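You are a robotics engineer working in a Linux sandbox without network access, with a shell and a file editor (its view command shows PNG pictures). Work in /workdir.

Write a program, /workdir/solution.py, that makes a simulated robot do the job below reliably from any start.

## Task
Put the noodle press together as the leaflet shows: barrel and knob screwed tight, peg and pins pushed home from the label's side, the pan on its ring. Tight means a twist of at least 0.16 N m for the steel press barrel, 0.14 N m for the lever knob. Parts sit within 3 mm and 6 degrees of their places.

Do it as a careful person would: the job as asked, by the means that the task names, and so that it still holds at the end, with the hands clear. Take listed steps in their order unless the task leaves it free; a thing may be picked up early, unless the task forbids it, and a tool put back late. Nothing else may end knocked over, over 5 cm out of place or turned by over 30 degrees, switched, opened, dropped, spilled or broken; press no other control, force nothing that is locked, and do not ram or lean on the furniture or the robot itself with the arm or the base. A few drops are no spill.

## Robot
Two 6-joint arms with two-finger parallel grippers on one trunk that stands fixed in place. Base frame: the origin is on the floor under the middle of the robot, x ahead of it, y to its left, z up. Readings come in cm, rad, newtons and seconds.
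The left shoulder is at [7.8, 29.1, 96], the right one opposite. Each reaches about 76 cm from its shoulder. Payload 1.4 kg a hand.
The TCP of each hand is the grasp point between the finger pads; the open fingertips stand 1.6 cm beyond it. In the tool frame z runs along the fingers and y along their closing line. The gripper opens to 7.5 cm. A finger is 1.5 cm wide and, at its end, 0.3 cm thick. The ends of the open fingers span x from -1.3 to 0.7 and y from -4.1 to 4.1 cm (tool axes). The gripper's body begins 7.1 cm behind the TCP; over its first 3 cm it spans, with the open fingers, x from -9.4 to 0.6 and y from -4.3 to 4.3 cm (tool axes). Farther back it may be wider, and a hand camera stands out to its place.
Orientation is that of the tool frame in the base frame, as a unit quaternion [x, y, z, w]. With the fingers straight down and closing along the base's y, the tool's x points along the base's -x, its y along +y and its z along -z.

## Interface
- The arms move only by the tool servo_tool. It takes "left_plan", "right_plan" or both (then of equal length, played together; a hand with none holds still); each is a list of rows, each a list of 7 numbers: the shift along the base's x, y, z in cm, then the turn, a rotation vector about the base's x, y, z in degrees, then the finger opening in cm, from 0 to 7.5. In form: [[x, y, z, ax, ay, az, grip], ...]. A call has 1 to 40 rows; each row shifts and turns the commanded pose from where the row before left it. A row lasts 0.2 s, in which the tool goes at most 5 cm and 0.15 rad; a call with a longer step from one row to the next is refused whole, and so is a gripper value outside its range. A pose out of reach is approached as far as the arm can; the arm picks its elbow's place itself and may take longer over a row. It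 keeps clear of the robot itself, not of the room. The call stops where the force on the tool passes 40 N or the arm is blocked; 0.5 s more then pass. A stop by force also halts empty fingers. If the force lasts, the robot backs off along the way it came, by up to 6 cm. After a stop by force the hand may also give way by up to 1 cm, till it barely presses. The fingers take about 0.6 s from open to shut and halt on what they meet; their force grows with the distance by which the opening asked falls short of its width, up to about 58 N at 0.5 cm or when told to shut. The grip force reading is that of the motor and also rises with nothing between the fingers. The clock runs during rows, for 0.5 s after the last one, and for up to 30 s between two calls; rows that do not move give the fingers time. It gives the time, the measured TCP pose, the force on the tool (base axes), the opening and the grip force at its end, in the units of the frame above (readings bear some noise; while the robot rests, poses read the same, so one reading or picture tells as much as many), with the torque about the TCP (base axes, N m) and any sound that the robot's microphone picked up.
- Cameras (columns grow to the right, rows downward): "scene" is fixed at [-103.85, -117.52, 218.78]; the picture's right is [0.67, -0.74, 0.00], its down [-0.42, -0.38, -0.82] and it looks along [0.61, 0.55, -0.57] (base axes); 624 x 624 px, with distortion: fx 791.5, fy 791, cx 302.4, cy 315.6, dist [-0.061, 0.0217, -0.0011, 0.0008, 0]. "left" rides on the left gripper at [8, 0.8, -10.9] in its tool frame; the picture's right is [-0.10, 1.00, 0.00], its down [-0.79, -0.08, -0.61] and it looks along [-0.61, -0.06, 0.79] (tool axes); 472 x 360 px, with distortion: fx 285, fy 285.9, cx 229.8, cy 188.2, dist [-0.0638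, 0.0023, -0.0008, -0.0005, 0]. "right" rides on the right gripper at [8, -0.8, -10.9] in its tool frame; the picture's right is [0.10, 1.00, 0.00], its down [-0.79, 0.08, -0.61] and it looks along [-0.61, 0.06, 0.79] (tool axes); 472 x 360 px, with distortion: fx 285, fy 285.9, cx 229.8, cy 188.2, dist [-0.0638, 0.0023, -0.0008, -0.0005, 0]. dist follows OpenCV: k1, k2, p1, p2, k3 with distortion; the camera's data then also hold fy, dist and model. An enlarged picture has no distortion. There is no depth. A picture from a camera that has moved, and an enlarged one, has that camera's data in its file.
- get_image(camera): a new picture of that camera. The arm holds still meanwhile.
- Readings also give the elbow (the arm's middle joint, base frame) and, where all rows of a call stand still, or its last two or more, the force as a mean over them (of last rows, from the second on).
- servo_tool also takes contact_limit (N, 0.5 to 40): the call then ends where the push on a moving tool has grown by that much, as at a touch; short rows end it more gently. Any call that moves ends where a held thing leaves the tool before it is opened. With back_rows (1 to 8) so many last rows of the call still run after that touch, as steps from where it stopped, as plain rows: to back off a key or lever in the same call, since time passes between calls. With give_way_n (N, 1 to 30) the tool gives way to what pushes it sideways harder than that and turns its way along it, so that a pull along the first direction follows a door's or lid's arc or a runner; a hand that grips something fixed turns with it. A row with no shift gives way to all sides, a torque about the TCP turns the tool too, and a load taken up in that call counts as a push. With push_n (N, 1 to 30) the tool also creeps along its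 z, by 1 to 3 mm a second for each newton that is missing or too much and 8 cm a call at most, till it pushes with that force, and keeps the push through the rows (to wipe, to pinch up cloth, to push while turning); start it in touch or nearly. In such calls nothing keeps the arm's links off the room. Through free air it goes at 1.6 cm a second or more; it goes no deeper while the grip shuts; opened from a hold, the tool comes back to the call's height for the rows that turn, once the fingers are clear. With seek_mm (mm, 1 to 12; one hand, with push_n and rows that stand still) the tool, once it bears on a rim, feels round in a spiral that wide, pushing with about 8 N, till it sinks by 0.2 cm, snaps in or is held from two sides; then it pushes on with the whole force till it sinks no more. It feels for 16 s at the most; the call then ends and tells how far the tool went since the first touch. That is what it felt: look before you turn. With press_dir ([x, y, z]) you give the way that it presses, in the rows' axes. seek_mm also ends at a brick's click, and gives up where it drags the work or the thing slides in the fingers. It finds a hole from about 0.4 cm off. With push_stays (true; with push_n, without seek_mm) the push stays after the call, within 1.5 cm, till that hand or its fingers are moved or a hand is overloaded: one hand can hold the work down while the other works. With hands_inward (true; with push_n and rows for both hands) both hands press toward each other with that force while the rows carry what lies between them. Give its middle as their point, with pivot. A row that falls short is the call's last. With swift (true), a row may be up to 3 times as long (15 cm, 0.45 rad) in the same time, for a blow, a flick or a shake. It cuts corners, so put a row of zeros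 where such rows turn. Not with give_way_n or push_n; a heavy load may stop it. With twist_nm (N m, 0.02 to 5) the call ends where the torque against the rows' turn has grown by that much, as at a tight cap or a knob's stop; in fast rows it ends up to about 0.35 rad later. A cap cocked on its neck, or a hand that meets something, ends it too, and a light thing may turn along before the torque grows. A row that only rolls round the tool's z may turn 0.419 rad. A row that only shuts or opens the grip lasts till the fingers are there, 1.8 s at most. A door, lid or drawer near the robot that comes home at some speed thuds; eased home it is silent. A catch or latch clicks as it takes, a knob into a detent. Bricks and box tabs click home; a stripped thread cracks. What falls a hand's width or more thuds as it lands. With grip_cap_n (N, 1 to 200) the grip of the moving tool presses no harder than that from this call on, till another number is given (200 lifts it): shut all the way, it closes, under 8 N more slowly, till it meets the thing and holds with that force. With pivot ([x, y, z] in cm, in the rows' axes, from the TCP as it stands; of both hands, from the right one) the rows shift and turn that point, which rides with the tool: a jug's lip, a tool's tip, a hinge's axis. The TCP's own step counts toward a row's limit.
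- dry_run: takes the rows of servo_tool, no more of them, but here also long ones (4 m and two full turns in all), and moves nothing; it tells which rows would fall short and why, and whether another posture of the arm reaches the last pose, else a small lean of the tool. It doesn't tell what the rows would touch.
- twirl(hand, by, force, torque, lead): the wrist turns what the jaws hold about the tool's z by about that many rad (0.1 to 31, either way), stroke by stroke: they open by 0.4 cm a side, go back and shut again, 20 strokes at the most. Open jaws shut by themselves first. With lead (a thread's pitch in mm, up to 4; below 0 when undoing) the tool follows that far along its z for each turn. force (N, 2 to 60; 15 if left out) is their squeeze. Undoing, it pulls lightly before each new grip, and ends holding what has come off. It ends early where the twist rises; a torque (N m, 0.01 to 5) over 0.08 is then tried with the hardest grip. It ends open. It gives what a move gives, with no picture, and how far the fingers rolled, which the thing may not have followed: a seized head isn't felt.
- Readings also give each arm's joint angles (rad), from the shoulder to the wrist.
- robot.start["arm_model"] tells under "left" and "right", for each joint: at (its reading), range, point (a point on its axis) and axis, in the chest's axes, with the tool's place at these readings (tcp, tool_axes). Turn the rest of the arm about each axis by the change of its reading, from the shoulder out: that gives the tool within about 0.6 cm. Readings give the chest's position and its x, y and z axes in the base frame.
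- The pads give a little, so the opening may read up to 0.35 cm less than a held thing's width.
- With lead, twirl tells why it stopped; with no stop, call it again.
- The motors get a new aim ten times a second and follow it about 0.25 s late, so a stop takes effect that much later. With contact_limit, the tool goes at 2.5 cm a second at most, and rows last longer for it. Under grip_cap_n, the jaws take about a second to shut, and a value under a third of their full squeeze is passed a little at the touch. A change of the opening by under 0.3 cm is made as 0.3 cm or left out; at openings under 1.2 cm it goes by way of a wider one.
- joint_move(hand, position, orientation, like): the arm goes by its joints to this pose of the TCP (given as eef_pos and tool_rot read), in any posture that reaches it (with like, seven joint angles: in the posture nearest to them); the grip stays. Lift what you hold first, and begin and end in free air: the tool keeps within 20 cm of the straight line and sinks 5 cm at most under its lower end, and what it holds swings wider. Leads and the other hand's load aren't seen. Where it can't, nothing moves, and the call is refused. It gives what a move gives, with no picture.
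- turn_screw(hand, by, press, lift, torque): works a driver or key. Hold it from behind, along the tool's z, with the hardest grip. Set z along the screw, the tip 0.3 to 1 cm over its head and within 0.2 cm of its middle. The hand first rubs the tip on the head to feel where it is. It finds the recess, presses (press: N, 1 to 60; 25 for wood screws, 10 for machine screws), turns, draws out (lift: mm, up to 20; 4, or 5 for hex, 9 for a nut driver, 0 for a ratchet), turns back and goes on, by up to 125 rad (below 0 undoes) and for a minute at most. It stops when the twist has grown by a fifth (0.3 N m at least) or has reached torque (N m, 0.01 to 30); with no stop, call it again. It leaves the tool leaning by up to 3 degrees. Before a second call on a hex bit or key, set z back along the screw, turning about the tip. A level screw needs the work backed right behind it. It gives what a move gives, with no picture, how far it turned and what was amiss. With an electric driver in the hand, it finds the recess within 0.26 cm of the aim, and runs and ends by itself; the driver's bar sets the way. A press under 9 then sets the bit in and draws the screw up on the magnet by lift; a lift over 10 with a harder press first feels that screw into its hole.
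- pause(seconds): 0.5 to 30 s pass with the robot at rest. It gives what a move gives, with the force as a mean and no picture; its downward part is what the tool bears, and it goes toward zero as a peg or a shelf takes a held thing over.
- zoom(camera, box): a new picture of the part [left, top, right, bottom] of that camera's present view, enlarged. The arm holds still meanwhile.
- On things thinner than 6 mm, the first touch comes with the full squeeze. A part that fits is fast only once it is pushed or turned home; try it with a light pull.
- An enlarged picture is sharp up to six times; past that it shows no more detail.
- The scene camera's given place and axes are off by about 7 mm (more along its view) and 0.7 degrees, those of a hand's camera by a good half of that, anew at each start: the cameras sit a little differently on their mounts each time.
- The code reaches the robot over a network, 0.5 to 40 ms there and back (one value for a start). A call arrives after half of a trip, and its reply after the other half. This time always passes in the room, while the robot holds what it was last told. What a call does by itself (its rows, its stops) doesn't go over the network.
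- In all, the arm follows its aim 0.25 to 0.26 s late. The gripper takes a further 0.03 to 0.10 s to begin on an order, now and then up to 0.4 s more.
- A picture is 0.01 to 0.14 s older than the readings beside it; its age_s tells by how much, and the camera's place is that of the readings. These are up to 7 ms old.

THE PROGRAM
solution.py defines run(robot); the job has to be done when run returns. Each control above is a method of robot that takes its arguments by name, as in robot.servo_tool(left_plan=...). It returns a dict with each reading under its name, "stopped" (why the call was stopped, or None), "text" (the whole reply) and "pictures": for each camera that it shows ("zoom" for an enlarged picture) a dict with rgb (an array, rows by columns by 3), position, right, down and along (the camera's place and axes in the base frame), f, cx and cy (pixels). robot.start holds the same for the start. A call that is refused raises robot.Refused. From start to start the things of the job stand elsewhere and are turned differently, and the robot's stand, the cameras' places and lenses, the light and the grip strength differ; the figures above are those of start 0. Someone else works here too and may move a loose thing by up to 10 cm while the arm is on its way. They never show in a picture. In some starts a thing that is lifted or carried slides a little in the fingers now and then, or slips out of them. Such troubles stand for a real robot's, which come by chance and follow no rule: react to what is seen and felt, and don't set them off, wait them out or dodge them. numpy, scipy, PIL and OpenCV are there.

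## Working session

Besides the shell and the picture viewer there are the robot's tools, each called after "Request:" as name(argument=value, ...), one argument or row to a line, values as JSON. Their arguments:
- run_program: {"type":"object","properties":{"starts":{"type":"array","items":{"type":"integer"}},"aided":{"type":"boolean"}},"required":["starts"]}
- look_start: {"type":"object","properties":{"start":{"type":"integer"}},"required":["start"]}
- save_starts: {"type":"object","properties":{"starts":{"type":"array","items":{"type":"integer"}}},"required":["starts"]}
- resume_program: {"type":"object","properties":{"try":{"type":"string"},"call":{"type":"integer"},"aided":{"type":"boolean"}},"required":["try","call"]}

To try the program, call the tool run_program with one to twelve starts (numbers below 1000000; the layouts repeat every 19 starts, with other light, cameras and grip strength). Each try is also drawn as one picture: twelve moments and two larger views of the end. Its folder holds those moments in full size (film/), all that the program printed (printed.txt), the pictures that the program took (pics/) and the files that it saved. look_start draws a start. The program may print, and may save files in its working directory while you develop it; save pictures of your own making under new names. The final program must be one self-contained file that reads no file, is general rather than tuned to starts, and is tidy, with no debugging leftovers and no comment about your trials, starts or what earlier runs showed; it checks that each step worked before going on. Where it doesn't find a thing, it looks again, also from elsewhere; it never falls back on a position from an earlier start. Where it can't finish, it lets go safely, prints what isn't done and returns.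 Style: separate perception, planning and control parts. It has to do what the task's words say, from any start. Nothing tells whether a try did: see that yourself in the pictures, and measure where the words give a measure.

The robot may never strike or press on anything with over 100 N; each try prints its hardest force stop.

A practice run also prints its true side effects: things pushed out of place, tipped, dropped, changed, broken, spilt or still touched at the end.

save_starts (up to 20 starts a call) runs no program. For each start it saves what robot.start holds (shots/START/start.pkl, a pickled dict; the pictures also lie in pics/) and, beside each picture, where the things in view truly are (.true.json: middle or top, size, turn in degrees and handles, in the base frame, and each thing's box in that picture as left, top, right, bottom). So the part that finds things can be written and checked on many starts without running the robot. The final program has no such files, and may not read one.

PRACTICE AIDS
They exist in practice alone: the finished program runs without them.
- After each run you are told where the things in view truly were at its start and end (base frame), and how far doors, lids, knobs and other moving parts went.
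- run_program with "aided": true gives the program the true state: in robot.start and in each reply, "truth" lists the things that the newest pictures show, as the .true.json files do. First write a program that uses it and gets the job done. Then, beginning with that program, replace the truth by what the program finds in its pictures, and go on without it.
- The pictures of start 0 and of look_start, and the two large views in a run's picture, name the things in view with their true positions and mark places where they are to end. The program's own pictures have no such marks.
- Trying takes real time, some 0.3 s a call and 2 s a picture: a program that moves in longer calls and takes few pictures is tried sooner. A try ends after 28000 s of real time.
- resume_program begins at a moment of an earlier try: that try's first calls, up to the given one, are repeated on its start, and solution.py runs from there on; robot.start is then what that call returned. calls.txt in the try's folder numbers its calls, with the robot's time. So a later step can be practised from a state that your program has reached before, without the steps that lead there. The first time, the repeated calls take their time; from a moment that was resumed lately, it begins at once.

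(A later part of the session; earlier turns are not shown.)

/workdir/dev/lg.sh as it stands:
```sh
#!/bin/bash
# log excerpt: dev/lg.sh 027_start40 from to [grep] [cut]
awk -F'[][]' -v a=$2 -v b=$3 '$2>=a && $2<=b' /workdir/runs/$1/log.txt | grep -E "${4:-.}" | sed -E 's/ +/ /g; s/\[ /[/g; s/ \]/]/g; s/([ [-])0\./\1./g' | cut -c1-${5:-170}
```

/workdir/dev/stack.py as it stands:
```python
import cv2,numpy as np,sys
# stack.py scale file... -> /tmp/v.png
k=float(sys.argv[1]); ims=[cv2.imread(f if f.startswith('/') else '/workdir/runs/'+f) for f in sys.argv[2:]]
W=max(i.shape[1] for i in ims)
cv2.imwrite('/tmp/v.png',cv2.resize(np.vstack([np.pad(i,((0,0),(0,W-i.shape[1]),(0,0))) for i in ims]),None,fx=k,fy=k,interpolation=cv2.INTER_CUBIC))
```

```bash
cd /workdir && ls runs/038_start63 | head -100; bash dev/lg.sh 038_start63 1010 1075 '' 170 | head -50
```

```text
calls.txt
ck_fork_pin.pkl
ck_head_block.pkl
ck_knob.pkl
ck_lever.pkl
ck_pan.pkl
ck_pivot_pin.pkl
film
film.png
fit_0697_lever.jpg
fit_0725_lever.jpg
fit_0729_lever.jpg
fit_0742_lever.jpg
fit_0747_lever.jpg
fit_0760_lever.jpg
fit_0779_lever.jpg
fit_0782_pin.jpg
fit_0792_pin.jpg
fit_0803_pin.jpg
fit_0808_pin.jpg
fit_0822_pin.jpg
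fit_0833_pin.jpg
fit_0840_pin.jpg
fit_0846_pin.jpg
fit_0854_pin.jpg
fit_0864_pin.jpg
fit_0871_pin.jpg
fit_0877_pin.jpg
fit_0893_pin.jpg
fit_0911_pin.jpg
fit_0920_pin.jpg
fit_0930_pin.jpg
fit_0937_pin.jpg
fit_0945_pin.jpg
fit_0955_pin.jpg
fit_0962_pin.jpg
fit_0967_pin.jpg
fit_0978_pin.jpg
fit_0985_pin.jpg
fit_0992_pin.jpg
fit_1002_pin.jpg
fit_1005_lever.jpg
fit_1037_pin.jpg
fit_1045_pin.jpg
fit_1047_pin.jpg
fit_1061_pin.jpg
fit_1065_pin.jpg
fit_1080_pin.jpg
fit_1090_pin.jpg
fit_1101_pin.jpg
fit_1104_pin.jpg
fit_1135_pin.jpg
fit_1143_pin.jpg
fit_1145_head.jpg
fit_1154_head.jpg
fit_1156_head.jpg
fit_1172_head.jpg
fit_1175_head.jpg
fit_1207_head.jpg
fit_1244_head.jpg
fit_1257_head.jpg
fit_1261_head.jpg
fit_1276_head.jpg
fit_1284_head.jpg
fit_1301_head.jpg
fit_1305_knob.jpg
fit_1322_knob.jpg
fit_1324_knob.jpg
fit_1335_knob.jpg
fit_1344_knob.jpg
fit_1473_knob.jpg
fit_1476_knob.jpg
fit_1485_knob.jpg
fit_1488_knob.jpg
fit_1518_knob.jpg
fit_1521_pan.jpg
fit_1534_pan.jpg
fit_1539_pan.jpg
fit_1544_pan.jpg
fit_1557_pan.jpg
log.txt
moves.pkl
pics
printed.txt
snap_1562_end.jpg
solution.py
[1010] drive 2.0 .0 at [-.07 -4.99 -.06] [-.14 -.27 .67] F [1.58 -4.93 3.42] back [.38 -.13 -.18] F [9.24 5.23 2.47]
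[1011] drive 4.0 .0 at [-.06 -4.89 -.06] [.01 -.29 .57] F [2.21 -6.36 3.72] back [.44 -.22 -.15] F [11.21 8.09 .85]
[1012] drive 6.0 .0 at [-.01 -4.64 -.04] [.16 -.22 .29] F [-4.17 -8.58 -1.36] back [.49 -.32 -.12] F [4.9 6.81 2.37]
[1013] drive 6.0 .0 at [-.03 -4.33 -.03] [.01 -.3 .42] F [-4.49 -9.31 1.14] back [.49 -.32 -.12] F [4.25 6.37 1.17]
[1014] drive 6.0 .0 at [-.04 -4.05 -.05] [-.2 -.44 .48] F [-4.9 -8.57 .04] back [.49 -.32 -.12] F [4.25 6.37 1.67]
[1015] drive 6.0 .0 at [-.02 -3.83 .] [-.06 -.34 .35] F [-4.17 -7.85 -1.26] back [.49 -.32 -.12] F [6.01 7.73 1.86]
[1016] drive 6.0 .0 at [-.05 -3.57 -.05] [.24 -.47 .66] F [-3.85 -8.56 1.34] back [.49 -.32 -.12] F [4.81 6.84 1.97]
[1017] drive 6.0 .0 at [-.04 -3.46 -.03] [.17 -.16 .45] F [-3.83 -8.47 -.26] back [.49 -.32 -.12] F [6.18 6.54 1.67]
[1018] drive 8.0 .0 at [.01 -2.76 .02] [.35 -.04 -.11] F [-4.36 -7.79 .44] back [.57 -.41 -.11] F [7.43 9.4 2.35]
[1019] drive 8.0 -.22 at [.03 -2.05 .03] [.45 .12 -.57] F [-5.14 -8.7 1.04] back [.57 -.39 -.11] F [8.08 9.11 1.95]
[1020] drive 8.0 -.38 at [.06 -1.39 .01] [.36 -.12 -.54] F [-5.46 -8.72 .84] back [.54 -.39 -.09] F [2.8 6.37 .77]
[1021] drive 8.0 -.53 at [.02 -1.17 .03] [.36 -.27 -.11] F [-5. -9.27 .24] back [.54 -.38 -.09] F [3.71 8.09 1.56]
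[1022] drive 8.0 -.65 at [.06 -.57 .06] [.4 -.18 -.25] F [-5.48 -9.86 -.25] back [.54 -.36 -.1] F [4.83 7.97 1.86]
[1023] drive 8.0 -.7 at [.04 .07 .06] [.51 -.23 -.12] F [-5.6 -9.2 -.06] back [.55 -.36 -.1] F [9.52 10.15 2.15]
[1024] drive 8.0 -.74 at [.05 .28 .06] [.6 -.22 -.21] F [-4.45 -10.26 .15] back [.54 -.36 -.09] F [8.7 10.91 2.25]
[1025] drive 8.0 -.8 at [.05 .28 .07] [.6 -.21 -.21] F [-4.24 -9.18 .44] back [.54 -.36 -.09] F [10.79 10.19 1.45]
[1026] drive 10.0 -.86 at [.07 .35 .09] [.62 -.24 -.22] F [-5.6 -11.7 .45] back [.59 -.45 -.06] F [.27 8.05 1.27]
[1027] drive 12.0 -1.26 at [.13 .44 .13] [.73 -.1 -.32] F [-7.28 -12.46 .46] back [.64 -.53 -.06] F [6.49 10.82 1.85]
[1028] drive 14.0 -1.97 at [.14 .5 .15] [.82 -.14 -.35] F [-1.09 -13.03 -3.75] back [.66 -.58 -.05] F [3.93 11.67 .95]
[1032] set_aim right [-. -1. -3. -. -. -.] [-1. -1. -4. 1. -1. 1.]
[1037] measure [(0.69, 512), (0.76, 623), (0.85, 57)] stand [.03 .04 .02 -. . .] part [-.15 -.01 .56 -. -.11 -.] slack [-.1 .08 .06 . . .] guides [-.05 .15 .03]
[1037] inserted pivot pin True True short by -.66
[1045] measure [(0.67, 471), (0.69, 964), (0.72, 156)] stand [-.05 .15 .14 -. . -.01] part [.04 .05 . . -. -.] slack [.14 .19 -.01 .01 -.01 .] guides [.02 .02 .]
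[1045] inspect pivot pin .72 [.04 .05 .] [.1 -. -.12]
[1045] CHECKPOINT pivot pin real 1452 s
[1045] relay pin right [46.32 -15.13 -2.05] 4.28 .0
[1047] refind pin .65 80 [-.1 . -.07 .04]
[1052] grip pin right 1.48 [.02 .08 .08 . . .01]
[1055] SLID pin .77 .7 [-.54 .07 .3 -.01 .03 -.01] down [.1 . .99]
[1061] refind pin .65 75 [-.09 .23 -.06 -.03]
[1061] fetch fork pin left 2.64 [. .64 -.77]
[1063] set_aim right [-4. -11. 5. 18. -11. -10.] [-4. -12. 5. 16. -10. -8.]
[1065] refind pin .75 51 [.57 -.38 -.03 .]
[1071] grip pin left 1.46 [-.02 -.09 .23 -. . -.]
[1072] line up fork pin .78
[1074] set_aim left [10. 10. 12. -15. 15. 18.] [8. 11. 12. -12. 13. 13.]
```

```bash
cd /workdir && sed -n 306,542p src/g_job.py
```

```text
                slide = self.planner.slide(body)
                if slide:
                    return self.pull_nearer(body, *slide)
        raise Stuck("no way to take the " + body.kind)

    # ---- moving the stand

    def drag(self, transfer, places):
        """Slide the stand by its post, stretch by stretch, with a look after each."""
        arm, stand = transfer.arm, self.room.stand
        self.grip(transfer)
        grasp = inv(stand.pose()) @ arm.tool()
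        for stretch in np.array_split(places[1:], len(places) // 7 + 1) + [places[-1:]]:
            try:
                path = self.rig.line(arm, bench_poses(stretch) @ grasp, pace=1.5)
                tools = arm.calibration.forward(np.vstack([arm.joints(), path]))
                self.rig.press({arm: (path, sliding_wrenches(tools @ inv(grasp), tools[:, :3, 3])[1:])})
            except Stuck:
                break
            finally:
                stand_on_bench(stand, on_bench(*place_of(arm.tool() @ inv(grasp))), on_top(0.7, 4, lean=1.0))
            quality, _ = fit([self.rig.picture(arm.hand)], [stand], self.room.bodies)[stand]
            say("drag lag", pose_error(arm.tool(), tools[-1]), arm.width, quality, stand.error.value)
            place = place_of(stand.pose())
            stand_on_bench(stand, on_bench(*place), on_top(0.7, 4))
            grasp = inv(stand.pose()) @ arm.tool()
            if (quality < 0.35 or norm((place - stretch[-1])[:2]) + 15 * abs(wrap(place[2] - stretch[-1][2])) > 4
                    or norm(grasp[:3, 3] - transfer.grasp[:3, 3]) > 0.9 or arm.width > transfer.width + 0.35):
                break
        self.let_go(arm)
        self.refind(stand, [self.rig.picture(arm.hand)])

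    def place_stand(self):
        for _ in range(20):
            if self.planner.stand_is_placed():
                return
            places, blocking = self.planner.stand_route()
            blocking = blocking or self.planner.shadowed()
            say("route", places[0], len(places), [b.kind for b in blocking])
            if blocking:
                self.relay(blocking[0], places)
            else:
                self.drag(*self.planner.strokes(places, first_only=True)[0])

    # ---- putting a part into the press

    def fetch(self, step):
        """Take up a step's part in a grasp that serves at the press, from a better place if need be."""
        self.place_stand()
        for leeway in (0.0, 0.0, 0.5, 0.5, 0.5):
            bodies = [b for b in self.room.loose() if b.kind == step.kind]
            if not bodies:
                self.room.missing.append(step.kind)
                raise Stuck("can't find the " + step.kind)
            transfers = [t for t in (self.planner.direct(b, step, leeway) for b in bodies) if t]
            if transfers:
                transfer = min(transfers, key=lambda t: t.cost)
                say("fetch", step.name, transfer.arm.hand, transfer.cost, transfer.grasp[:3, 2])
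                self.pick(transfer)
                return transfer.arm
            self.relay(bodies[self.planner.random.integers(len(bodies))], place_of(self.room.stand.pose())[None])
        raise Stuck("no grasp of the %s reaches the press" % step.kind)

    def inward(self, step):
        return self.room.stand.pose()[:3, :3] @ step.inward

    def guidance(self, step):
        """How far the parts that guide a step stand off their places, where its part meets them."""
        tip = apply(step.way[1], step.tip)
        guides = [self.room.seated[name] for name in step.guides]
        offset = sum((apply(b.pivot @ twist(b.error.value) @ inv(b.pivot), tip) - tip for b in guides), np.zeros(3))
        return offset / max(len(guides), 1)

    def way(self, arm, step):
        """The tool's poses on its part's way into the press, and the part's tip on the tool."""
        held = arm.held.local()
        return self.room.stand.pose() @ moved(step.way, self.guidance(step)) @ inv(held), apply(held, step.tip)

    def shortfall(self, arm, step):
        way, tip = self.way(arm, step)
        return pose_error(arm.tool(), way[-1], tip)[:3] @ self.inward(step)

    def watch(self, arm, step, point=None):
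        """Bring the other hand's camera to where it sees the part meet the press, or a point of the press, from a new side."""
        other, inward = self.rig.other(arm), self.inward(step)
        way = self.way(arm, step)[0] if arm.held else np.array([arm.tool()] * 2)
        self.focus = apply(self.room.stand.pose(), apply(step.way[1], step.tip) if point is None else point)
        points = self.focus - np.outer([-0.2, 1.5, 4.0] if arm.held and step.kind in DRIVEN else [-0.1, 0.7, 1.7], inward)
        eyes = [(way[1] @ arm.camera)[:3, 3]] + [p.pose()[:3, 3] for p in self.sights if p.camera == other.hand][:1]
        other.grip = 0.0
        self.go(other, self.planner.view(other, points, (16, 40), [unit(self.focus - eye) for eye in eyes] + [0.6 * inward],
                                         [self.room.seated.get(step.name)], arm.calibration.inverse(way),
                                         lowest=30 if step.kind == "pin" else 12))

    def look(self, *arms):
        """Add a picture and a close-up from each of these hands to the sights that still hold."""
        wide = [self.rig.picture(arm.hand) for arm in arms]
        earlier = [p for p in self.sights if not any(p.stance is arm.stance for arm in arms)]
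        self.sights = wide + [self.rig.close_up(p, self.focus) for p in wide] + earlier[-4:]

    def measure(self, arm, step, body, spread):
        """Fit the press, the parts that guide a step, and its own part to the sights, all as one arm reads its pose."""
        stand, slacks = self.room.stand, [p.stance.slack for p in self.sights if p.camera != arm.hand]
        for slack in slacks:
            slack.spread = spread6(0.25, 0.4)
        stand_on_bench(stand, on_bench(*place_of(stand.pose())), spread6((0.4, 0.4, 0.2), (0.3, 0.3, 1.5)))
        body.loosen(spread)
        guides = [self.room.seated[name] for name in step.guides]
        found = fit(self.sights, [stand, *guides, body], self.room.bodies, slacks)
        say("measure", [(round(q, 2), n) for q, n in found.values()], "stand", stand.error.value, "part", body.error.value,
            "slack", slacks[0].value, "guides", self.guidance(step))
        if found[stand][0] < 0.4:
            self.room.lose(stand)
            raise Stuck("the stand is not where it was")
        return found[body][0]

    def line_up(self, arm, step):
        """Bring the held part to wait before its place, in that of its like turns which suits the arm best."""
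        stand, body, other = self.room.stand, arm.held, self.rig.other(arm)
        for _ in range(3):
            costs = self.planner.seat_costs(arm, step, body, inv(body.local())[None], np.array([arm.held_width]),
                                            stand.pose(), leeway=0.7 if step.kind in DRIVEN else 0.5)[0]
            say("line up", step.name, costs.min())
            if np.isinf(costs.min()):
                break
            body.rest = body.rest @ inv(SYMMETRY[step.kind][costs.argmin()])
            self.begin_way(arm, stand.pose() @ step.route @ inv(body.local()))
            self.sights = []
            self.watch(arm, step.stages[0])
            self.look(arm, other)
            slid = self.check_hold(arm, self.sights)
            if step.kind in SCREWED and body.local()[2, 2] > -np.cos(6 * DEG):
                break
            if slid < 1.2:
                self.measure(arm, step.stages[0], body, HELD_SPREAD)
                return
        self.put_away(arm)
        raise Stuck("the %s sits badly in the fingers" % body.kind)

    def approach(self, arm, step, aside=np.zeros(3)):
        """One joint alone moves the tip along a sure line, as friction locks the others.

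        Gives the pose to hover at, that joint's step for each cm inward, and the line's direction."""
        way, tip = self.way(arm, step)
        q = arm.calibration.inverse(moved(way[1], aside + (step.hover + 0.1) * self.inward(step)))
        if np.isnan(q).any():
            raise Stuck("out of the %s arm's reach" % arm.hand)
        slopes = jacobian(arm.hand, q, tip)[:3, :3].T
        joint = np.abs(unit(slopes) @ self.inward(step)).argmax()
        lead = np.eye(6)[joint] / (slopes[joint] @ self.inward(step))
        return arm.calibration.forward(q - (step.hover + 0.1) * lead), lead, unit(slopes[joint])

    def aim(self, arm, step, aside):
        """Bring the held part to hover right before its place, till a new look changes little."""
        for looks in range(5):
            if looks:
                self.look(arm, self.rig.other(arm))
                self.measure(arm, step, arm.held, 0.5 * HELD_SPREAD)
            (target, _, line), tip = self.approach(arm, step, aside), self.way(arm, step)[1]
            miss = pose_error(arm.tool(), target, tip)
            if norm(pose_error(arm.tool(), target)[:3]) > 0.7:
                self.rig.glide(arm, target, pace=0.6)
            self.rig.settle(arm, target, tip, 0.3, 1.3, axis=line, along=0.5, spin=step.spin, tries=3)
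            left = self.rig.settle(arm, target, tip, step.aim, 2.0, axis=line, along=0.3, spin=step.spin, tries=12)
            if looks and left < 2 and norm(np.cross(miss[:3], line)) < 0.2 and norm(miss[3:]) < 3 * DEG:
                break
        miss = pose_error(arm.tool(), target, tip)
        say("miss", in_stand(self, miss[:3] - line * (miss[:3] @ line)), in_stand(self, miss[3:]) / DEG, "line", in_stand(self, line), looks, left)

    def off_line(self, arm, step):
        """The shift that would bring the part's tip onto the line of its way."""
        (way, tip), inward = self.way(arm, step), self.inward(step)
        miss = pose_error(arm.tool(), way[2], tip)[:3]
        return miss - inward * (miss @ inward)

    def touch(self, arm, step, wanted):
        """Advance the part till it is no more than wanted short of its seat, or stays on the rim."""
        lead, short, lag = self.approach(arm, step)[1], self.shortfall(arm, step), 0.0
        first = max(short - step.depth - 0.25, 0.1)
        self.rig.follow({arm: arm.joints() + np.outer([0.5, 1.0], first * lead)}, free=False)
        for _ in range(12):
            before, short = short, self.shortfall(arm, step)
            lag = (lag + 0.2 - (before - short)) * (before - short < 0.15)
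            say("feel", round(step.depth - short, 2), round(lag, 2), in_stand(self, pose_error(self.way(arm, step)[0][-1], arm.tool(), self.way(arm, step)[1])[:3]))
            if short < wanted or lag > (0.3 if short < step.depth + 0.2 else 0.7):
                break
            self.rig.nudge(arm, 0.2 * lead)

    def stir(self, arm, step, push):
        """Wiggle the part's tip on the rim, and lean it toward its line and, with a push (N), inward."""
        inward, tip, off = self.inward(step), self.way(arm, step)[1], self.off_line(arm, step)
        across, wrenches = np.cross(inward, self.room.stand.pose()[:3, 0]), []
        for i in range(20):
            side = 1.2 * turn(inward, 0.7 * i)[:3, :3] @ across + off / max(norm(off), 0.15)
            wiggle = arm.wrench(side, tip) + np.r_[0, 0, 0, 0.33 * np.sin(1.1 * i) * inward] * (step.kind not in DRIVEN)
            wrenches.append(min((19 - i) / 3, 1) * wiggle + arm.wrench(push * inward, tip))
        self.rig.press({arm: (np.tile(arm.joints(), (20, 1)), np.array(wrenches))})
        say("stirred", round(step.depth - self.shortfall(arm, step), 2), in_stand(self, pose_error(self.way(arm, step)[0][-1], arm.tool(), tip)[:3]))

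    def feel_in(self, arm, step):
        """Bring the part's tip to the rim and, with a stir if need be, past it; tells whether it has passed."""
        wanted = max(step.depth - 0.45, 0.1)
        self.touch(arm, step, wanted)
        if step.kind in SCREWED:
            return norm(self.off_line(arm, step)) < 0.5
        for push, reach in ((0.7, 0.35),) if step.kind in DRIVEN or not step.firm else ((0.7, 0.35), (4.0, 0.13)):
            if self.shortfall(arm, step) > wanted and norm(self.off_line(arm, step)) < reach:
                self.stir(arm, step, push)
        if step.kind not in DRIVEN:
            return self.shortfall(arm, step) < max(wanted, 0.35) and norm(self.off_line(arm, step)) < 0.6
        self.sights = []
        self.look(arm, self.rig.other(arm))
        self.measure(arm, step, arm.held, 0.3 * HELD_SPREAD)
        say("seen", round(step.depth - self.shortfall(arm, step), 2), in_stand(self, -self.off_line(arm, step)))
        return self.shortfall(arm, step) < step.depth - 0.25 and norm(self.off_line(arm, step)) < 0.25

    def push_in(self, arm, step):
        """Advance a part that has passed the rim with as much force as it takes; tells whether it is home."""
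        (*_, goal), tip = self.way(arm, step)
        inward, force, sliding, short = self.inward(step), 0.0, 0.0, self.shortfall(arm, step)
        berth = self.room.stand.pose()[:3, :3] @ step.berth
        for _ in range(24):
            before, aim = short, max(short - 1.2, -0.25)
            target = moved(goal, berth * (aim > 0.3) - aim * inward)
            self.rig.press({arm: (self.rig.line(arm, [target], 0.4), arm.wrench(force * inward, tip))})
            short = self.shortfall(arm, step)
            say("push", round(force, 1), "at", in_stand(self, pose_error(goal, arm.tool(), tip)[:3]), in_stand(self, pose_error(goal, arm.tool())[3:]) / DEG, "F", in_stand(self, arm.force))
            sliding = force if before - short > 0.3 else sliding
            most = sliding + step.firm if short < 0.2 else 24.0 if short < step.depth - 0.7 else 10.0
            if before - short < 0.1 and force >= most or short < (-0.45 if step.firm else 0.3):
                break
            force = np.clip(force + min(5 * (short - aim - 0.15), 4) + 4 * (short < 0.2), 0, max(most, force))
        if berth.any() and short < 0.3:
            self.rig.press({arm: (arm.joints()[None], arm.wrench(-2.0 * unit(berth), tip))})
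            say("snug", in_stand(self, pose_error(goal, arm.tool(), tip)[:3]))
        return short < 0.35 and (short > -0.45 or not step.firm)
```

```bash
cd /workdir && python3 dev/stack.py 1.0 038_start63/fit_0854_pin.jpg 038_start63/fit_0864_pin.jpg; python3 -c "
from PIL import Image; print(Image.open('/tmp/v.png').size)"
```

```text
(944, 1440)
```

View /tmp/v.png

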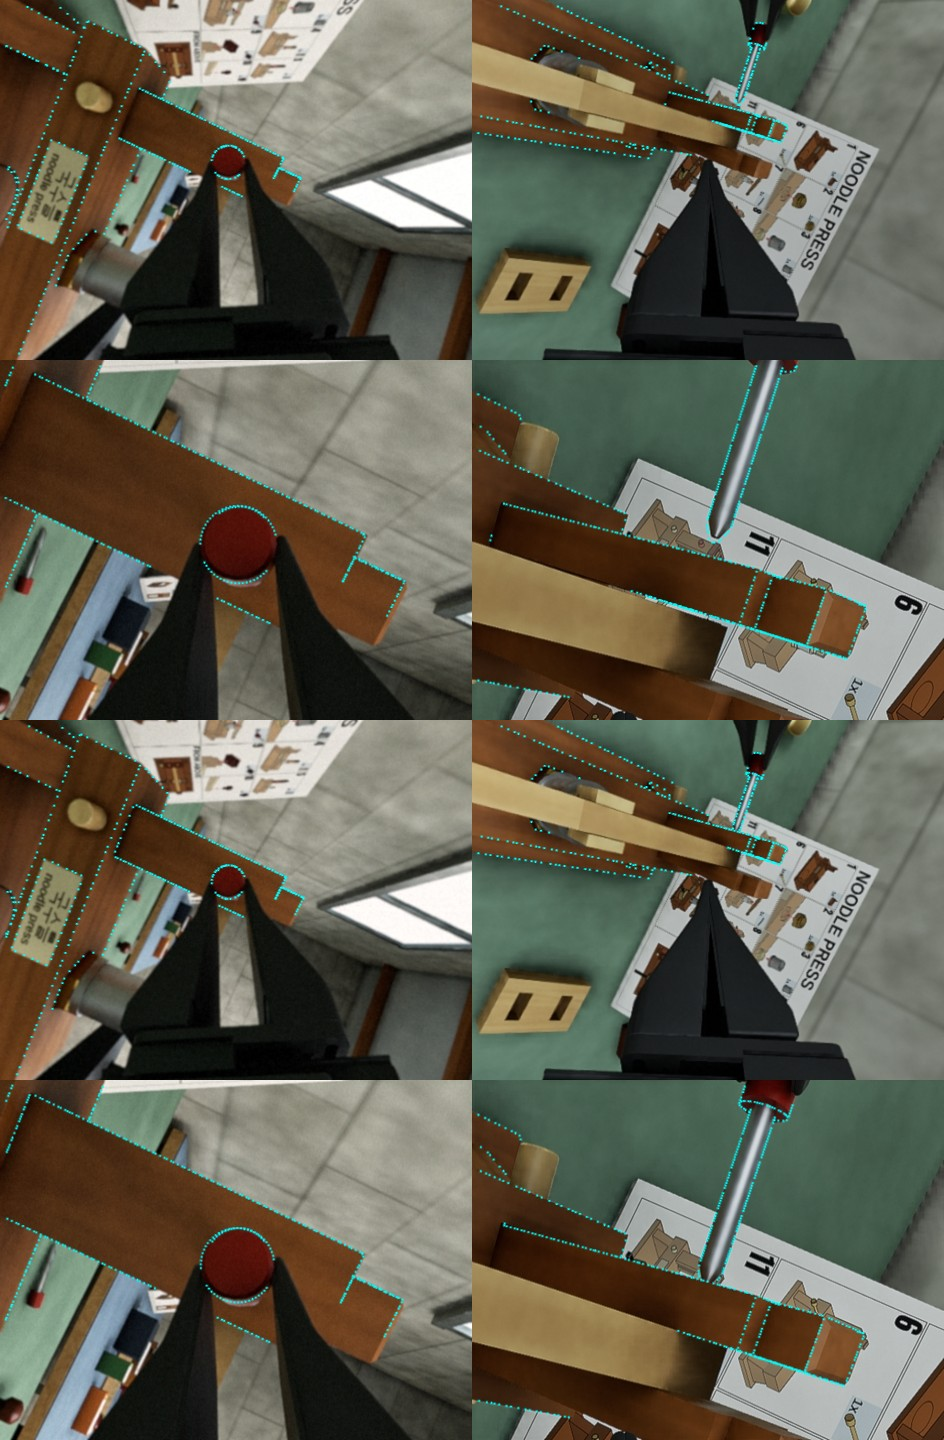

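```bash
cd /workdir; sed -n 1,330p src/e_plan.py
```

```text
# ======================================================================================
# Planning 1: clearance and paths
# ======================================================================================

TRUNK = (Shape().box(-12, 17, -46, 46, 76, 86, edges=False).box(-8, 5, -6, 6, 60, 150, edges=False)
         .box(0, 12.5, 24, 36, 85, 97, edges=False).box(0, 12.5, -36, -24, 85, 97, edges=False)
         .box(-9, 12, -13, 13, 142, 162, edges=False))
FINE, FREE = 0.1, 2.0
ROOM = 0.07


class Stuck(Exception):
    """A step that did not work out."""


class Halted(Stuck):
    """A move that the robot ended early."""


class Space:
    """The clearance of one arm, and of what it carries, from everything else."""

    def __init__(self, arm, solids, other, width, load=None):
        self.hand, self.calibration, self.other, self.width = arm.hand, arm.calibration, other, width
        self.solids = [(shape, inv(pose), apply(pose, shape.middle), pad) for shape, pose, pad in solids]
        self.riding = hand_balls(width)
        self.riding[-len(HAND_BALLS):, 3] += 0.4
        self.outer = len(self.riding) - 2
        if load is not None:
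            self.riding = np.vstack([self.riding, np.c_[load, np.zeros(len(load))]])

    def joints(self, tools):
        return self.calibration.inverse(tools)

    def room(self, q):
        return joint_room(q - self.calibration.offsets.value)

    def gaps(self, q, bench=True):
        """The least gap for each set of joint angles; gaps over 4 cm count as 4."""
        flat = np.reshape(q, (-1, 6))
        gaps = [self._gaps(flat[i:i + 400], bench) for i in range(0, len(flat), 400)]
        return np.concatenate(gaps + [np.zeros(0)]).reshape(np.shape(q)[:-1])

    def _gaps(self, q, bench):
        centres, radii = self.calibration.balls(q, self.riding)
        riders = len(self.riding)
        own = norm(centres[:, self.outer:riders, None] - centres[:, None, riders + 3:]) - radii[riders + 3:]
        least = np.minimum((own - radii[self.outer:riders, None]).min((1, 2)) + 1.0, 4.0)
        centres, radii = centres[:, :-3], radii[:-3] + 0.8 * (np.arange(len(radii) - 3) >= riders)
        gaps = centres[..., 2] - radii - BENCH if bench else np.full(centres.shape[:2], 4.0)
        squares = (centres ** 2).sum(-1)
        for shape, back, middle, pad in self.solids:
            near = squares - 2 * centres @ middle + middle @ middle < (shape.radius + radii + pad + 4) ** 2
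            if near.any():
                found = shape.distance(apply(back, centres[near])) - radii[np.nonzero(near)[1]] - pad
                gaps[near] = np.minimum(gaps[near], found)
        if self.other is not None:
            balls, sizes = self.other
            apart = np.sqrt(np.maximum(squares[..., None] - 2 * centres @ balls.T + (balls ** 2).sum(1), 0))
            gaps = np.minimum(gaps, (apart - sizes).min(-1) - radii - 0.6)
        return np.minimum(gaps.min(1), least)


def straight(a, b, step=0.035):
    return np.linspace(a, b, 2 + int(np.abs(b - a).max() / step))


def find_path(space, start, goal, margin=FREE, tries=500):
    """Corner points of a free path in joint space: two trees grow till they meet."""
    ends = np.array([start, goal])
    end_gaps, end_room = space.gaps(ends) - 0.15, np.minimum(space.room(ends), 0.03) - 1e-6

    def free_part(a, b):
        q = straight(a, b)
        away = np.abs(q[:, None] - ends).max(-1)
        need = np.minimum((end_gaps + 7 * np.maximum(away - 0.04, 0)).min(1), margin)
        bad = (space.gaps(q) < need) | (space.room(q) < end_room.min())
        return q[:bad.argmax()] if bad.any() else q

    def is_free(a, b):
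        return len(free_part(a, b)) == len(straight(a, b))

    if not end_gaps[1] > -0.5:
        raise Stuck("no room for the %s arm" % space.hand)
    if is_free(start, goal):
        return [start, goal]
    random = np.random.default_rng(1)
    trees = [[[start]], [[goal]]]
    for tree, end in zip(trees, ends):
        tool = space.calibration.forward(end)
        for way in (Z, -tool[:3, 2], (Z - tool[:3, 2]) / 2):
            branch = [end]
            for q in space.joints(np.array([moved(tool, d * way) for d in (3, 6, 10, 14, 18)])):
                if np.isnan(q).any() or not is_free(branch[-1], q):
                    break
                branch = branch + [q]
                tree.append(branch)
    for i in range(tries):
        near, far = (tree[random.integers(len(tree))][-1] for tree in trees[::1 - 2 * (i % 2)])
        target = near + random.uniform(-0.2, 0.6) * (far - near)
        target = target + (0, -0.2, -0.1, 0.1, 0, 0) + random.normal(size=6) * (0.08 + 0.08 * (i // 2 % 7))
        target = np.clip(target, JOINT_LOW + 0.15, JOINT_HIGH - 0.15)
        for tree in trees[::1 - 2 * (i % 2)]:
            branch = min(tree, key=lambda b: norm(b[-1] - target))
            part = free_part(branch[-1], target)
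            if len(part) < 3:
                break
            target = part[-1]
            tree.append(branch + [target])
        if norm(trees[0][-1][-1] - trees[1][-1][-1]) < 1e-9:
            path = trees[0][-1] + trees[1][-1][-2::-1]
            for _ in range(2):
                dense = [start] + [q for a, b in zip(path, path[1:]) for q in np.linspace(a, b, 4)[1:]]
                path, at = [start], 0
                while at < len(dense) - 1:
                    at = next((k for k in range(len(dense) - 1, at + 1, -1) if is_free(dense[at], dense[k])), at + 1)
                    path.append(dense[at])
            return path
    raise Stuck("no free path for the %s arm" % space.hand)


def backed(tools, distance):
    return moved(tools, -distance * tools[..., :3, 2])


def bench_gaps(tools, width):
    """How far the hand stays above the bench."""
    balls = hand_balls(2.0)
    lowest = ((balls[:, :3] @ tools[..., 2, :3, None])[..., 0] - balls[:, 3]).min(-1)
    return tools[..., 2, 3] + lowest - np.abs(tools[..., 2, 1]) * (width - 2.0) / 2 - BENCH


def way_costs(space, ways, leeway=0.0):
    """Costs of ways (n x k tool poses); infinite where one is out of reach or not clear.

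    The first and the last pose need not be met closely, so they may lie nearer to the joints' ends."""
    q = space.joints(ways)
    room = (space.room(q) + np.r_[0.06, np.zeros(q.shape[1] - 2), 0.06]).min(1) + min(0.15 * leeway, 0.04)
    good = (room > ROOM) & (np.abs(np.diff(np.nan_to_num(q), axis=1)).max((1, 2), initial=0) < 0.9)
    good &= bench_gaps(ways, space.width).min(1) + leeway > FINE
    costs = np.full(len(ways), np.inf)
    gaps = space.gaps(q[good], False).min(1, initial=4.0) + leeway
    costs[good] = np.where(gaps > FINE, 0.5 / (np.maximum(gaps, 0) + 0.4) + 0.15 / np.minimum(room[good], 0.4), np.inf)
    return costs


# ======================================================================================
# Planning 2: grasps, and the ways of the parts into the press (in the stand's frame)
# ======================================================================================

def around(count):
    return [np.array([np.cos(a), np.sin(a), 0.0]) for a in np.arange(count) * np.pi / count]


# Holds: the point between the pads, the closing line, the width there, how far the fingers
# may reach below that point, and a cost.
HOLDS = {
    "stand": [((-9.5, 0, 17.0), Y, 1.8, 9.0, 0.0), ((-9.72, 0, 17.0), X, 3.55, 9.0, 2.0)],
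    "die": [((0, 0, z), u, 4.8, dip, cost) for u in around(6)[1::2] for z, dip, cost in ((1.4, 0.4, 0.5), (0.9, 0.6, 0.0))],
    "barrel": [((0, 0, 3.5), u, 4.58, 9.0, 0.0) for u in around(12)],
    "plunger": [((0, 0, 9.0), Y, 3.5, 9.0, 0.0)] + [((0, 0, z), u, 3.5, 9.0, 0.5) for u in around(8) for z in (4.0, 6.0)],
    "upright": [((0, 0, 16.0), Y, 1.6, 0.9, 0.3), ((0, 0, 14.0), Y, 1.6, 9.0, 0.0), ((0, 0, 10.0), Y, 1.6, 9.0, 0.2),
                ((0, 0, 13.6), X, 4.0, 9.0, 0.3), ((0, 0, 10.0), X, 4.0, 9.0, 0.5)],
    "lever": [((x, 0, 1.4), Y, 1.8, 1.0, cost) for x, cost in ((-1.2, 0.0), (-3.3, 0.2), (-5.0, 0.7), (4.0, 1.0))],
    "head": [((0, 0, 1.0), X, 4.2, 0.7, 0.0)] + [((0, y, 1.0), X, 4.2, 0.7, 0.6) for y in (-2.0, 2.0)],
    "knob": [((0, 0, 2.3), u, 3.2, 9.0, 0.0) for u in around(12)],
    "pan": [((0, y, 3.1), X, 1.6, 1.0, cost) for y, cost in ((-7.0, 0.0), (-8.5, 0.3), (-10.0, 0.8))],
    "pin": [((0, y, 0), X, 1.6, 0.55, cost) for y, cost in ((-1.1, 0.0), (-1.6, 0.2))],
    "peg": [((0, y, 0), X, 1.6, 0.55, cost) for y, cost in ((-1.1, 0.0), (-1.6, 0.2))],
}

# Holds that only serve to move a part on the bench.
MAKESHIFTS = {
    "die": ([((0, 0, 0.85), u, 5.45, 9.0, 2.0) for u in around(6)[::2]]
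            + [(1.9 * side * u + 1.25 * Z, Z, 2.5, 9.0, 2.0) for u in around(6) for side in (1, -1)]),
    "barrel": [((0, 0, 2.5), u, 4.58, 9.0, 2.0) for u in around(12)],
    "plunger": [((0, 0, 1.5), u, 3.5, 9.0, 2.0) for u in around(8)],
    "upright": [((0, 0, z), u, width, 9.0, 2.0) for z in (3.0, 6.5) for u, width in ((X, 4.0), (Y, 1.6))],
    "lever": [((x, 0, 1.3), Z, 2.6, 9.0, 2.0 + abs(x) / 5) for x in (1.5, -1.5, -4.5, -7.5)],
    "head": [((0, 0, 1.45), Y, 1.7, 0.45, 2.0)] + [((x, y, 0.9), Z, 1.8, 9.0, 2.0) for x, y in oblong(-1.2, 1.2, -3.1, 3.1)],
    "pin": [((0, 3.5, 0), X, 0.8, 9.0, 5.0)],
    "peg": [((0, 3.5, 0), X, 0.8, 9.0, 5.0)],
    "pan": [(4.95 * side * u + 3.2 * Z, u, 0.6, 9.0, 3.0) for u in around(6) for side in (1, -1)],
}
PRESS_POINTS = {"lever": [(10.0, 0, 1.65), (-12.5, 0, 2.6)], "pan": [(0, -6.5, 3.7)], "head": [(0, 1.8, 1.0), (0, -1.8, 1.0)]}


def halfway_poses(kind, pose):
    """The ways to put an upset part down that leave it no worse off, the most upright first."""
    like = SYMMETRY[kind][::len(SYMMETRY[kind]) // 8 + 1]
    poses = [p @ turned for p in rest_poses(kind)[1:] for turned in like if pose[2, 2] < p[2, 2] + 0.1]
    return sorted(poses, key=lambda p: -p[2, 2])


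class Grasps:
    """All grasps of a kind of part: tool poses in its frame, widths and costs.

    Bold grasps are more finely spaced, and on narrow holds the hand may lean sideways."""

    def __init__(self, kind, down, bold):
        found, bottom = [], (np.vstack(SHAPES[kind].hulls) @ down).max()
        for (point, closing, width, dip, cost), tilt, side in itertools.product(
                HOLDS[kind] + MAKESHIFTS.get(kind, []), np.arange(-180, 180, 10 / 3 if bold else 10) * DEG, (1, -1)):
            z = turn(closing, tilt)[:3, :3] @ (Y if closing[2] else -Z)
            axes = np.array([np.cross(side * closing, z), side * closing, z]).T
            low = down @ axes
            if low[2] > -0.1 and abs(low[1]) < 0.2:
                middle, corner = np.array([0, 0, 0.4]), np.array([0.8 * np.clip(3 * low[0], -1, 1), 0, 1.6])
                excess = 0.8 * abs(low[0]) + 1.2 * low[2] - min(dip, bottom - down @ point - 0.25)
                contact = middle + (corner - middle) * max(excess, 0) / max((corner - middle) @ low, 0.1)
                pose = frame(axes, -axes @ contact)
                balls = hand_balls(width)[-len(HAND_BALLS) if width < 1 else 0:]
                centres = apply(shift(*point) @ pose, balls[:, :3] - np.reshape((0, 1.5, 3), (3, 1, 1)) * Z)
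                if (SHAPES[kind].distance(centres) - balls[:, 3]).min() > -0.2:
                    for lean in (0, -10, 10, -20, 20)[:1 + 2 * bold * ((1 < width < 2) + (kind in DRIVEN))]:
                        leaning = shift(*point) @ turn(unit(np.cross(closing, down)), lean * DEG) @ pose
                        found.append((leaning, width, cost + 0.5 * (1 - low[2]) + 0.1 * abs(lean)))
        self.poses, self.widths, self.costs = (np.array([grasp[i] for grasp in found]) for i in range(3))
        self.poses = self.poses.reshape(-1, 4, 4)


def opening(width):
    return min(width + 2.2, 7.5)


SYMMETRY = {"die": turns(Z, 6), "barrel": turns(Z, 24), "knob": turns(Z, 24), "plunger": turns(Z, 2),
            "upright": turns(Z, 2), "head": turns(Z, 2), "pin": turns(Y, 12), "peg": turns(Y, 12),
            "lever": turns(Z, 1), "pan": turns(Z, 1)}


class Step:
    """A part's way into the press: it waits at the first pose, hovers, enters, and ends at the last.

    The guides are the parts that it enters; an opener is a stage of the way that comes before.
    It meets the rim with a lean about the stand's length, within aim (cm) and spin (degrees) of its line.
    It keeps a berth (cm) from a stop beside its seat till it is nearly down.
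    At the end it is pressed firm (N), then the fingers part by the opening."""

    def __init__(self, name, kind, seat, entry, guides=(), hover=0.5, aside=(0, 0, 0), tip=(0, 0, 0), opener=None,
                 lean=0.0, aim=0.08, spin=2.5, firm=4.0, berth=(0, 0, 0), opening=0.9, tolerance=0.26):
        self.name, self.kind, self.guides, self.tip, self.hover = name, kind, guides, np.array(tip, float), hover
        self.aim, self.spin, self.berth = aim, spin, np.array(berth, float)
        self.firm, self.opening, self.tolerance = firm, opening, tolerance
        self.middle = opener.tip if opener else SHAPES[kind].middle * (0, 0, 1)
        self.seat, self.depth = shift(*seat), norm(entry)
        self.inward = -np.array(entry) / self.depth
        offsets = np.array([entry - 2.2 * self.inward + aside, entry - hover * self.inward, np.divide(entry, 2)]) + berth
        self.way = np.array([moved(self.seat, offset) for offset in (*offsets, 0.0)])
        self.way[:2] = self.way[:2] @ shift(0, 0.015 * lean, 0) @ turn(X, -lean * DEG)
        self.stages = [opener, self] if opener else [self]
        self.route = np.concatenate([opener.way[:3], self.way[1:]]) if opener else self.way

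    def liking(self, grasps):
        """Extra costs of grasps for this step."""
        fit = (grasps.costs < 2) & ((grasps.poses[:, 2, 2] < -0.999) | (self.kind not in SCREWED))
        return np.where(fit, 0.0, np.inf) + (self.kind in DRIVEN) * 1.5 * (1 - grasps.poses[:, 1, 2])


SCREWED, DRIVEN = ("barrel", "knob"), ("peg", "pin")
UPRIGHTS = ["first upright", "second upright"]
STEPS = [
    Step("die", "die", (4, 0, 10.6), (0, 0, 0.8), spin=1.2),
    Step("barrel", "barrel", (4, 0, 12.3), (0, 0, 0.8), hover=1.0),
    Step("plunger", "plunger", (4, 0, 10.9), (0, 0, 6.4), aim=0.06, spin=0.8),
    Step("first upright", "upright", (-9.5, 1.8, 8.4), (0, 0, 3.0), aside=(0, 1.8, -0.7), lean=2.0, aim=0.05, spin=0.5),
    Step("second upright", "upright", (-9.5, -1.8, 8.4), (0, 0, 3.0), aside=(0, -1.8, -0.7), lean=-2.0, aim=0.05, spin=0.5),
    Step("peg", "peg", (-9.5, -4.0, 9.9), (0, -8.4, 0), tip=(0, 8.4, 0)),
    Step("lever", "lever", (3.25, 0, 18.4), (0, 0, 2.6), ["plunger"], tip=(0.75, 0, 0), berth=(0.45, 0, 0), spin=1.0,
         opener=Step("lever's end", "lever", (3.7, 0, 22.0), (0, 0, 3.4), UPRIGHTS, tip=(-12.4, 0, 0), spin=1.0, firm=0)),
    Step("pivot pin", "pin", (-9.5, -2.6, 19.7), (0, -5.6, 0), ["second upright"], tip=(0, 5.6, 0)),
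    Step("fork pin", "pin", (4.0, -1.75, 19.7), (0, -5.6, 0), ["plunger"], tip=(0, 5.6, 0)),
    Step("head block", "head", (-9.5, 0, 23.4), (0, 0, 2.0), UPRIGHTS, spin=0.8),
    Step("knob", "knob", (15.7, 0, 20.0), (0, 0, 1.0), ["lever"], hover=1.0),
    Step("pan", "pan", (4, 0, 1.6), (0, 0, 0.1), hover=0.7, aside=(0, -11.0, -1.5), firm=0, opening=3.0, tolerance=0.19),
]

# Where the other hand backs the press against a peg or pin: the face's y, the fingers' opening
# and the turns of their closing line about the pin, from upright, in degrees.
BACKINGS = {"peg": (4.0, 2.4, np.arange(0, 360, 15)), "pivot pin": (2.6, 2.4, np.arange(0, 360, 15)),
            "fork pin": (0.9, 4.6, (75, 90, 105, 255, 270, 285))}


# ======================================================================================
# Planning 3: views, transfers and the moving of the stand
# ======================================================================================

WORK_POSE = np.array([41.0, 23.0, -157 * DEG])
PARKED = np.array([-0.95, 0.0, 1.65, 1.3, 1.57, 0.0])


def bench_ways(tools):
    """Tool poses of a pick from the bench: waiting, nearing, gripping, lifted."""
    return np.stack([backed(tools, 5.5), backed(tools, 2.5), tools, moved(tools, 3.5 * Z)], -3)


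def basis(first, hint):
    first = first / norm(first)[:, None]
    second = np.cross(first, hint)
    second /= norm(second)[:, None]
    return np.stack([first, second, np.cross(first, second)], -1)


def footprint_gaps(places, points):
    """Distances from points to the stand's base for rows of (x, y, yaw)."""
    d = points[None, :, :2] - places[:, None, :2]
    c, s = np.cos(places[:, 2:]), np.sin(places[:, 2:])
    local = np.stack([d[..., 0] * c + d[..., 1] * s, d[..., 1] * c - d[..., 0] * s], -1)
    return norm(np.maximum(np.abs(local) - (15, 7.5), 0))


def place_of(pose):
    return np.r_[pose[:2, 3], yaw_of(pose)]


def bench_poses(places):
    poses = np.tile(np.eye(4), (len(places), 1, 1))
    c, s = np.cos(places[:, 2]), np.sin(places[:, 2])
    poses[:, 0, 0], poses[:, 0, 1], poses[:, 1, 0], poses[:, 1, 1] = c, -s, s, c
    poses[:, :2, 3], poses[:, 2, 3] = places[:, :2], BENCH
    return poses


def sliding_wrenches(poses, points):
    """The forces (N), and torques (N m) about the given points, that slide the stand through its poses."""
    feet = np.array([apply(pose, at_height(oblong(-15, 15, -7.5, 7.5), 0)) for pose in poses])
    forces = 1.0 * unit(np.gradient(feet, axis=0) * (1, 1, 0) + 1e-9)
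    return np.hstack([forces.sum(1), np.cross(feet - points[:, None], forces).sum(1) * (0, 0, 0.01)])
```

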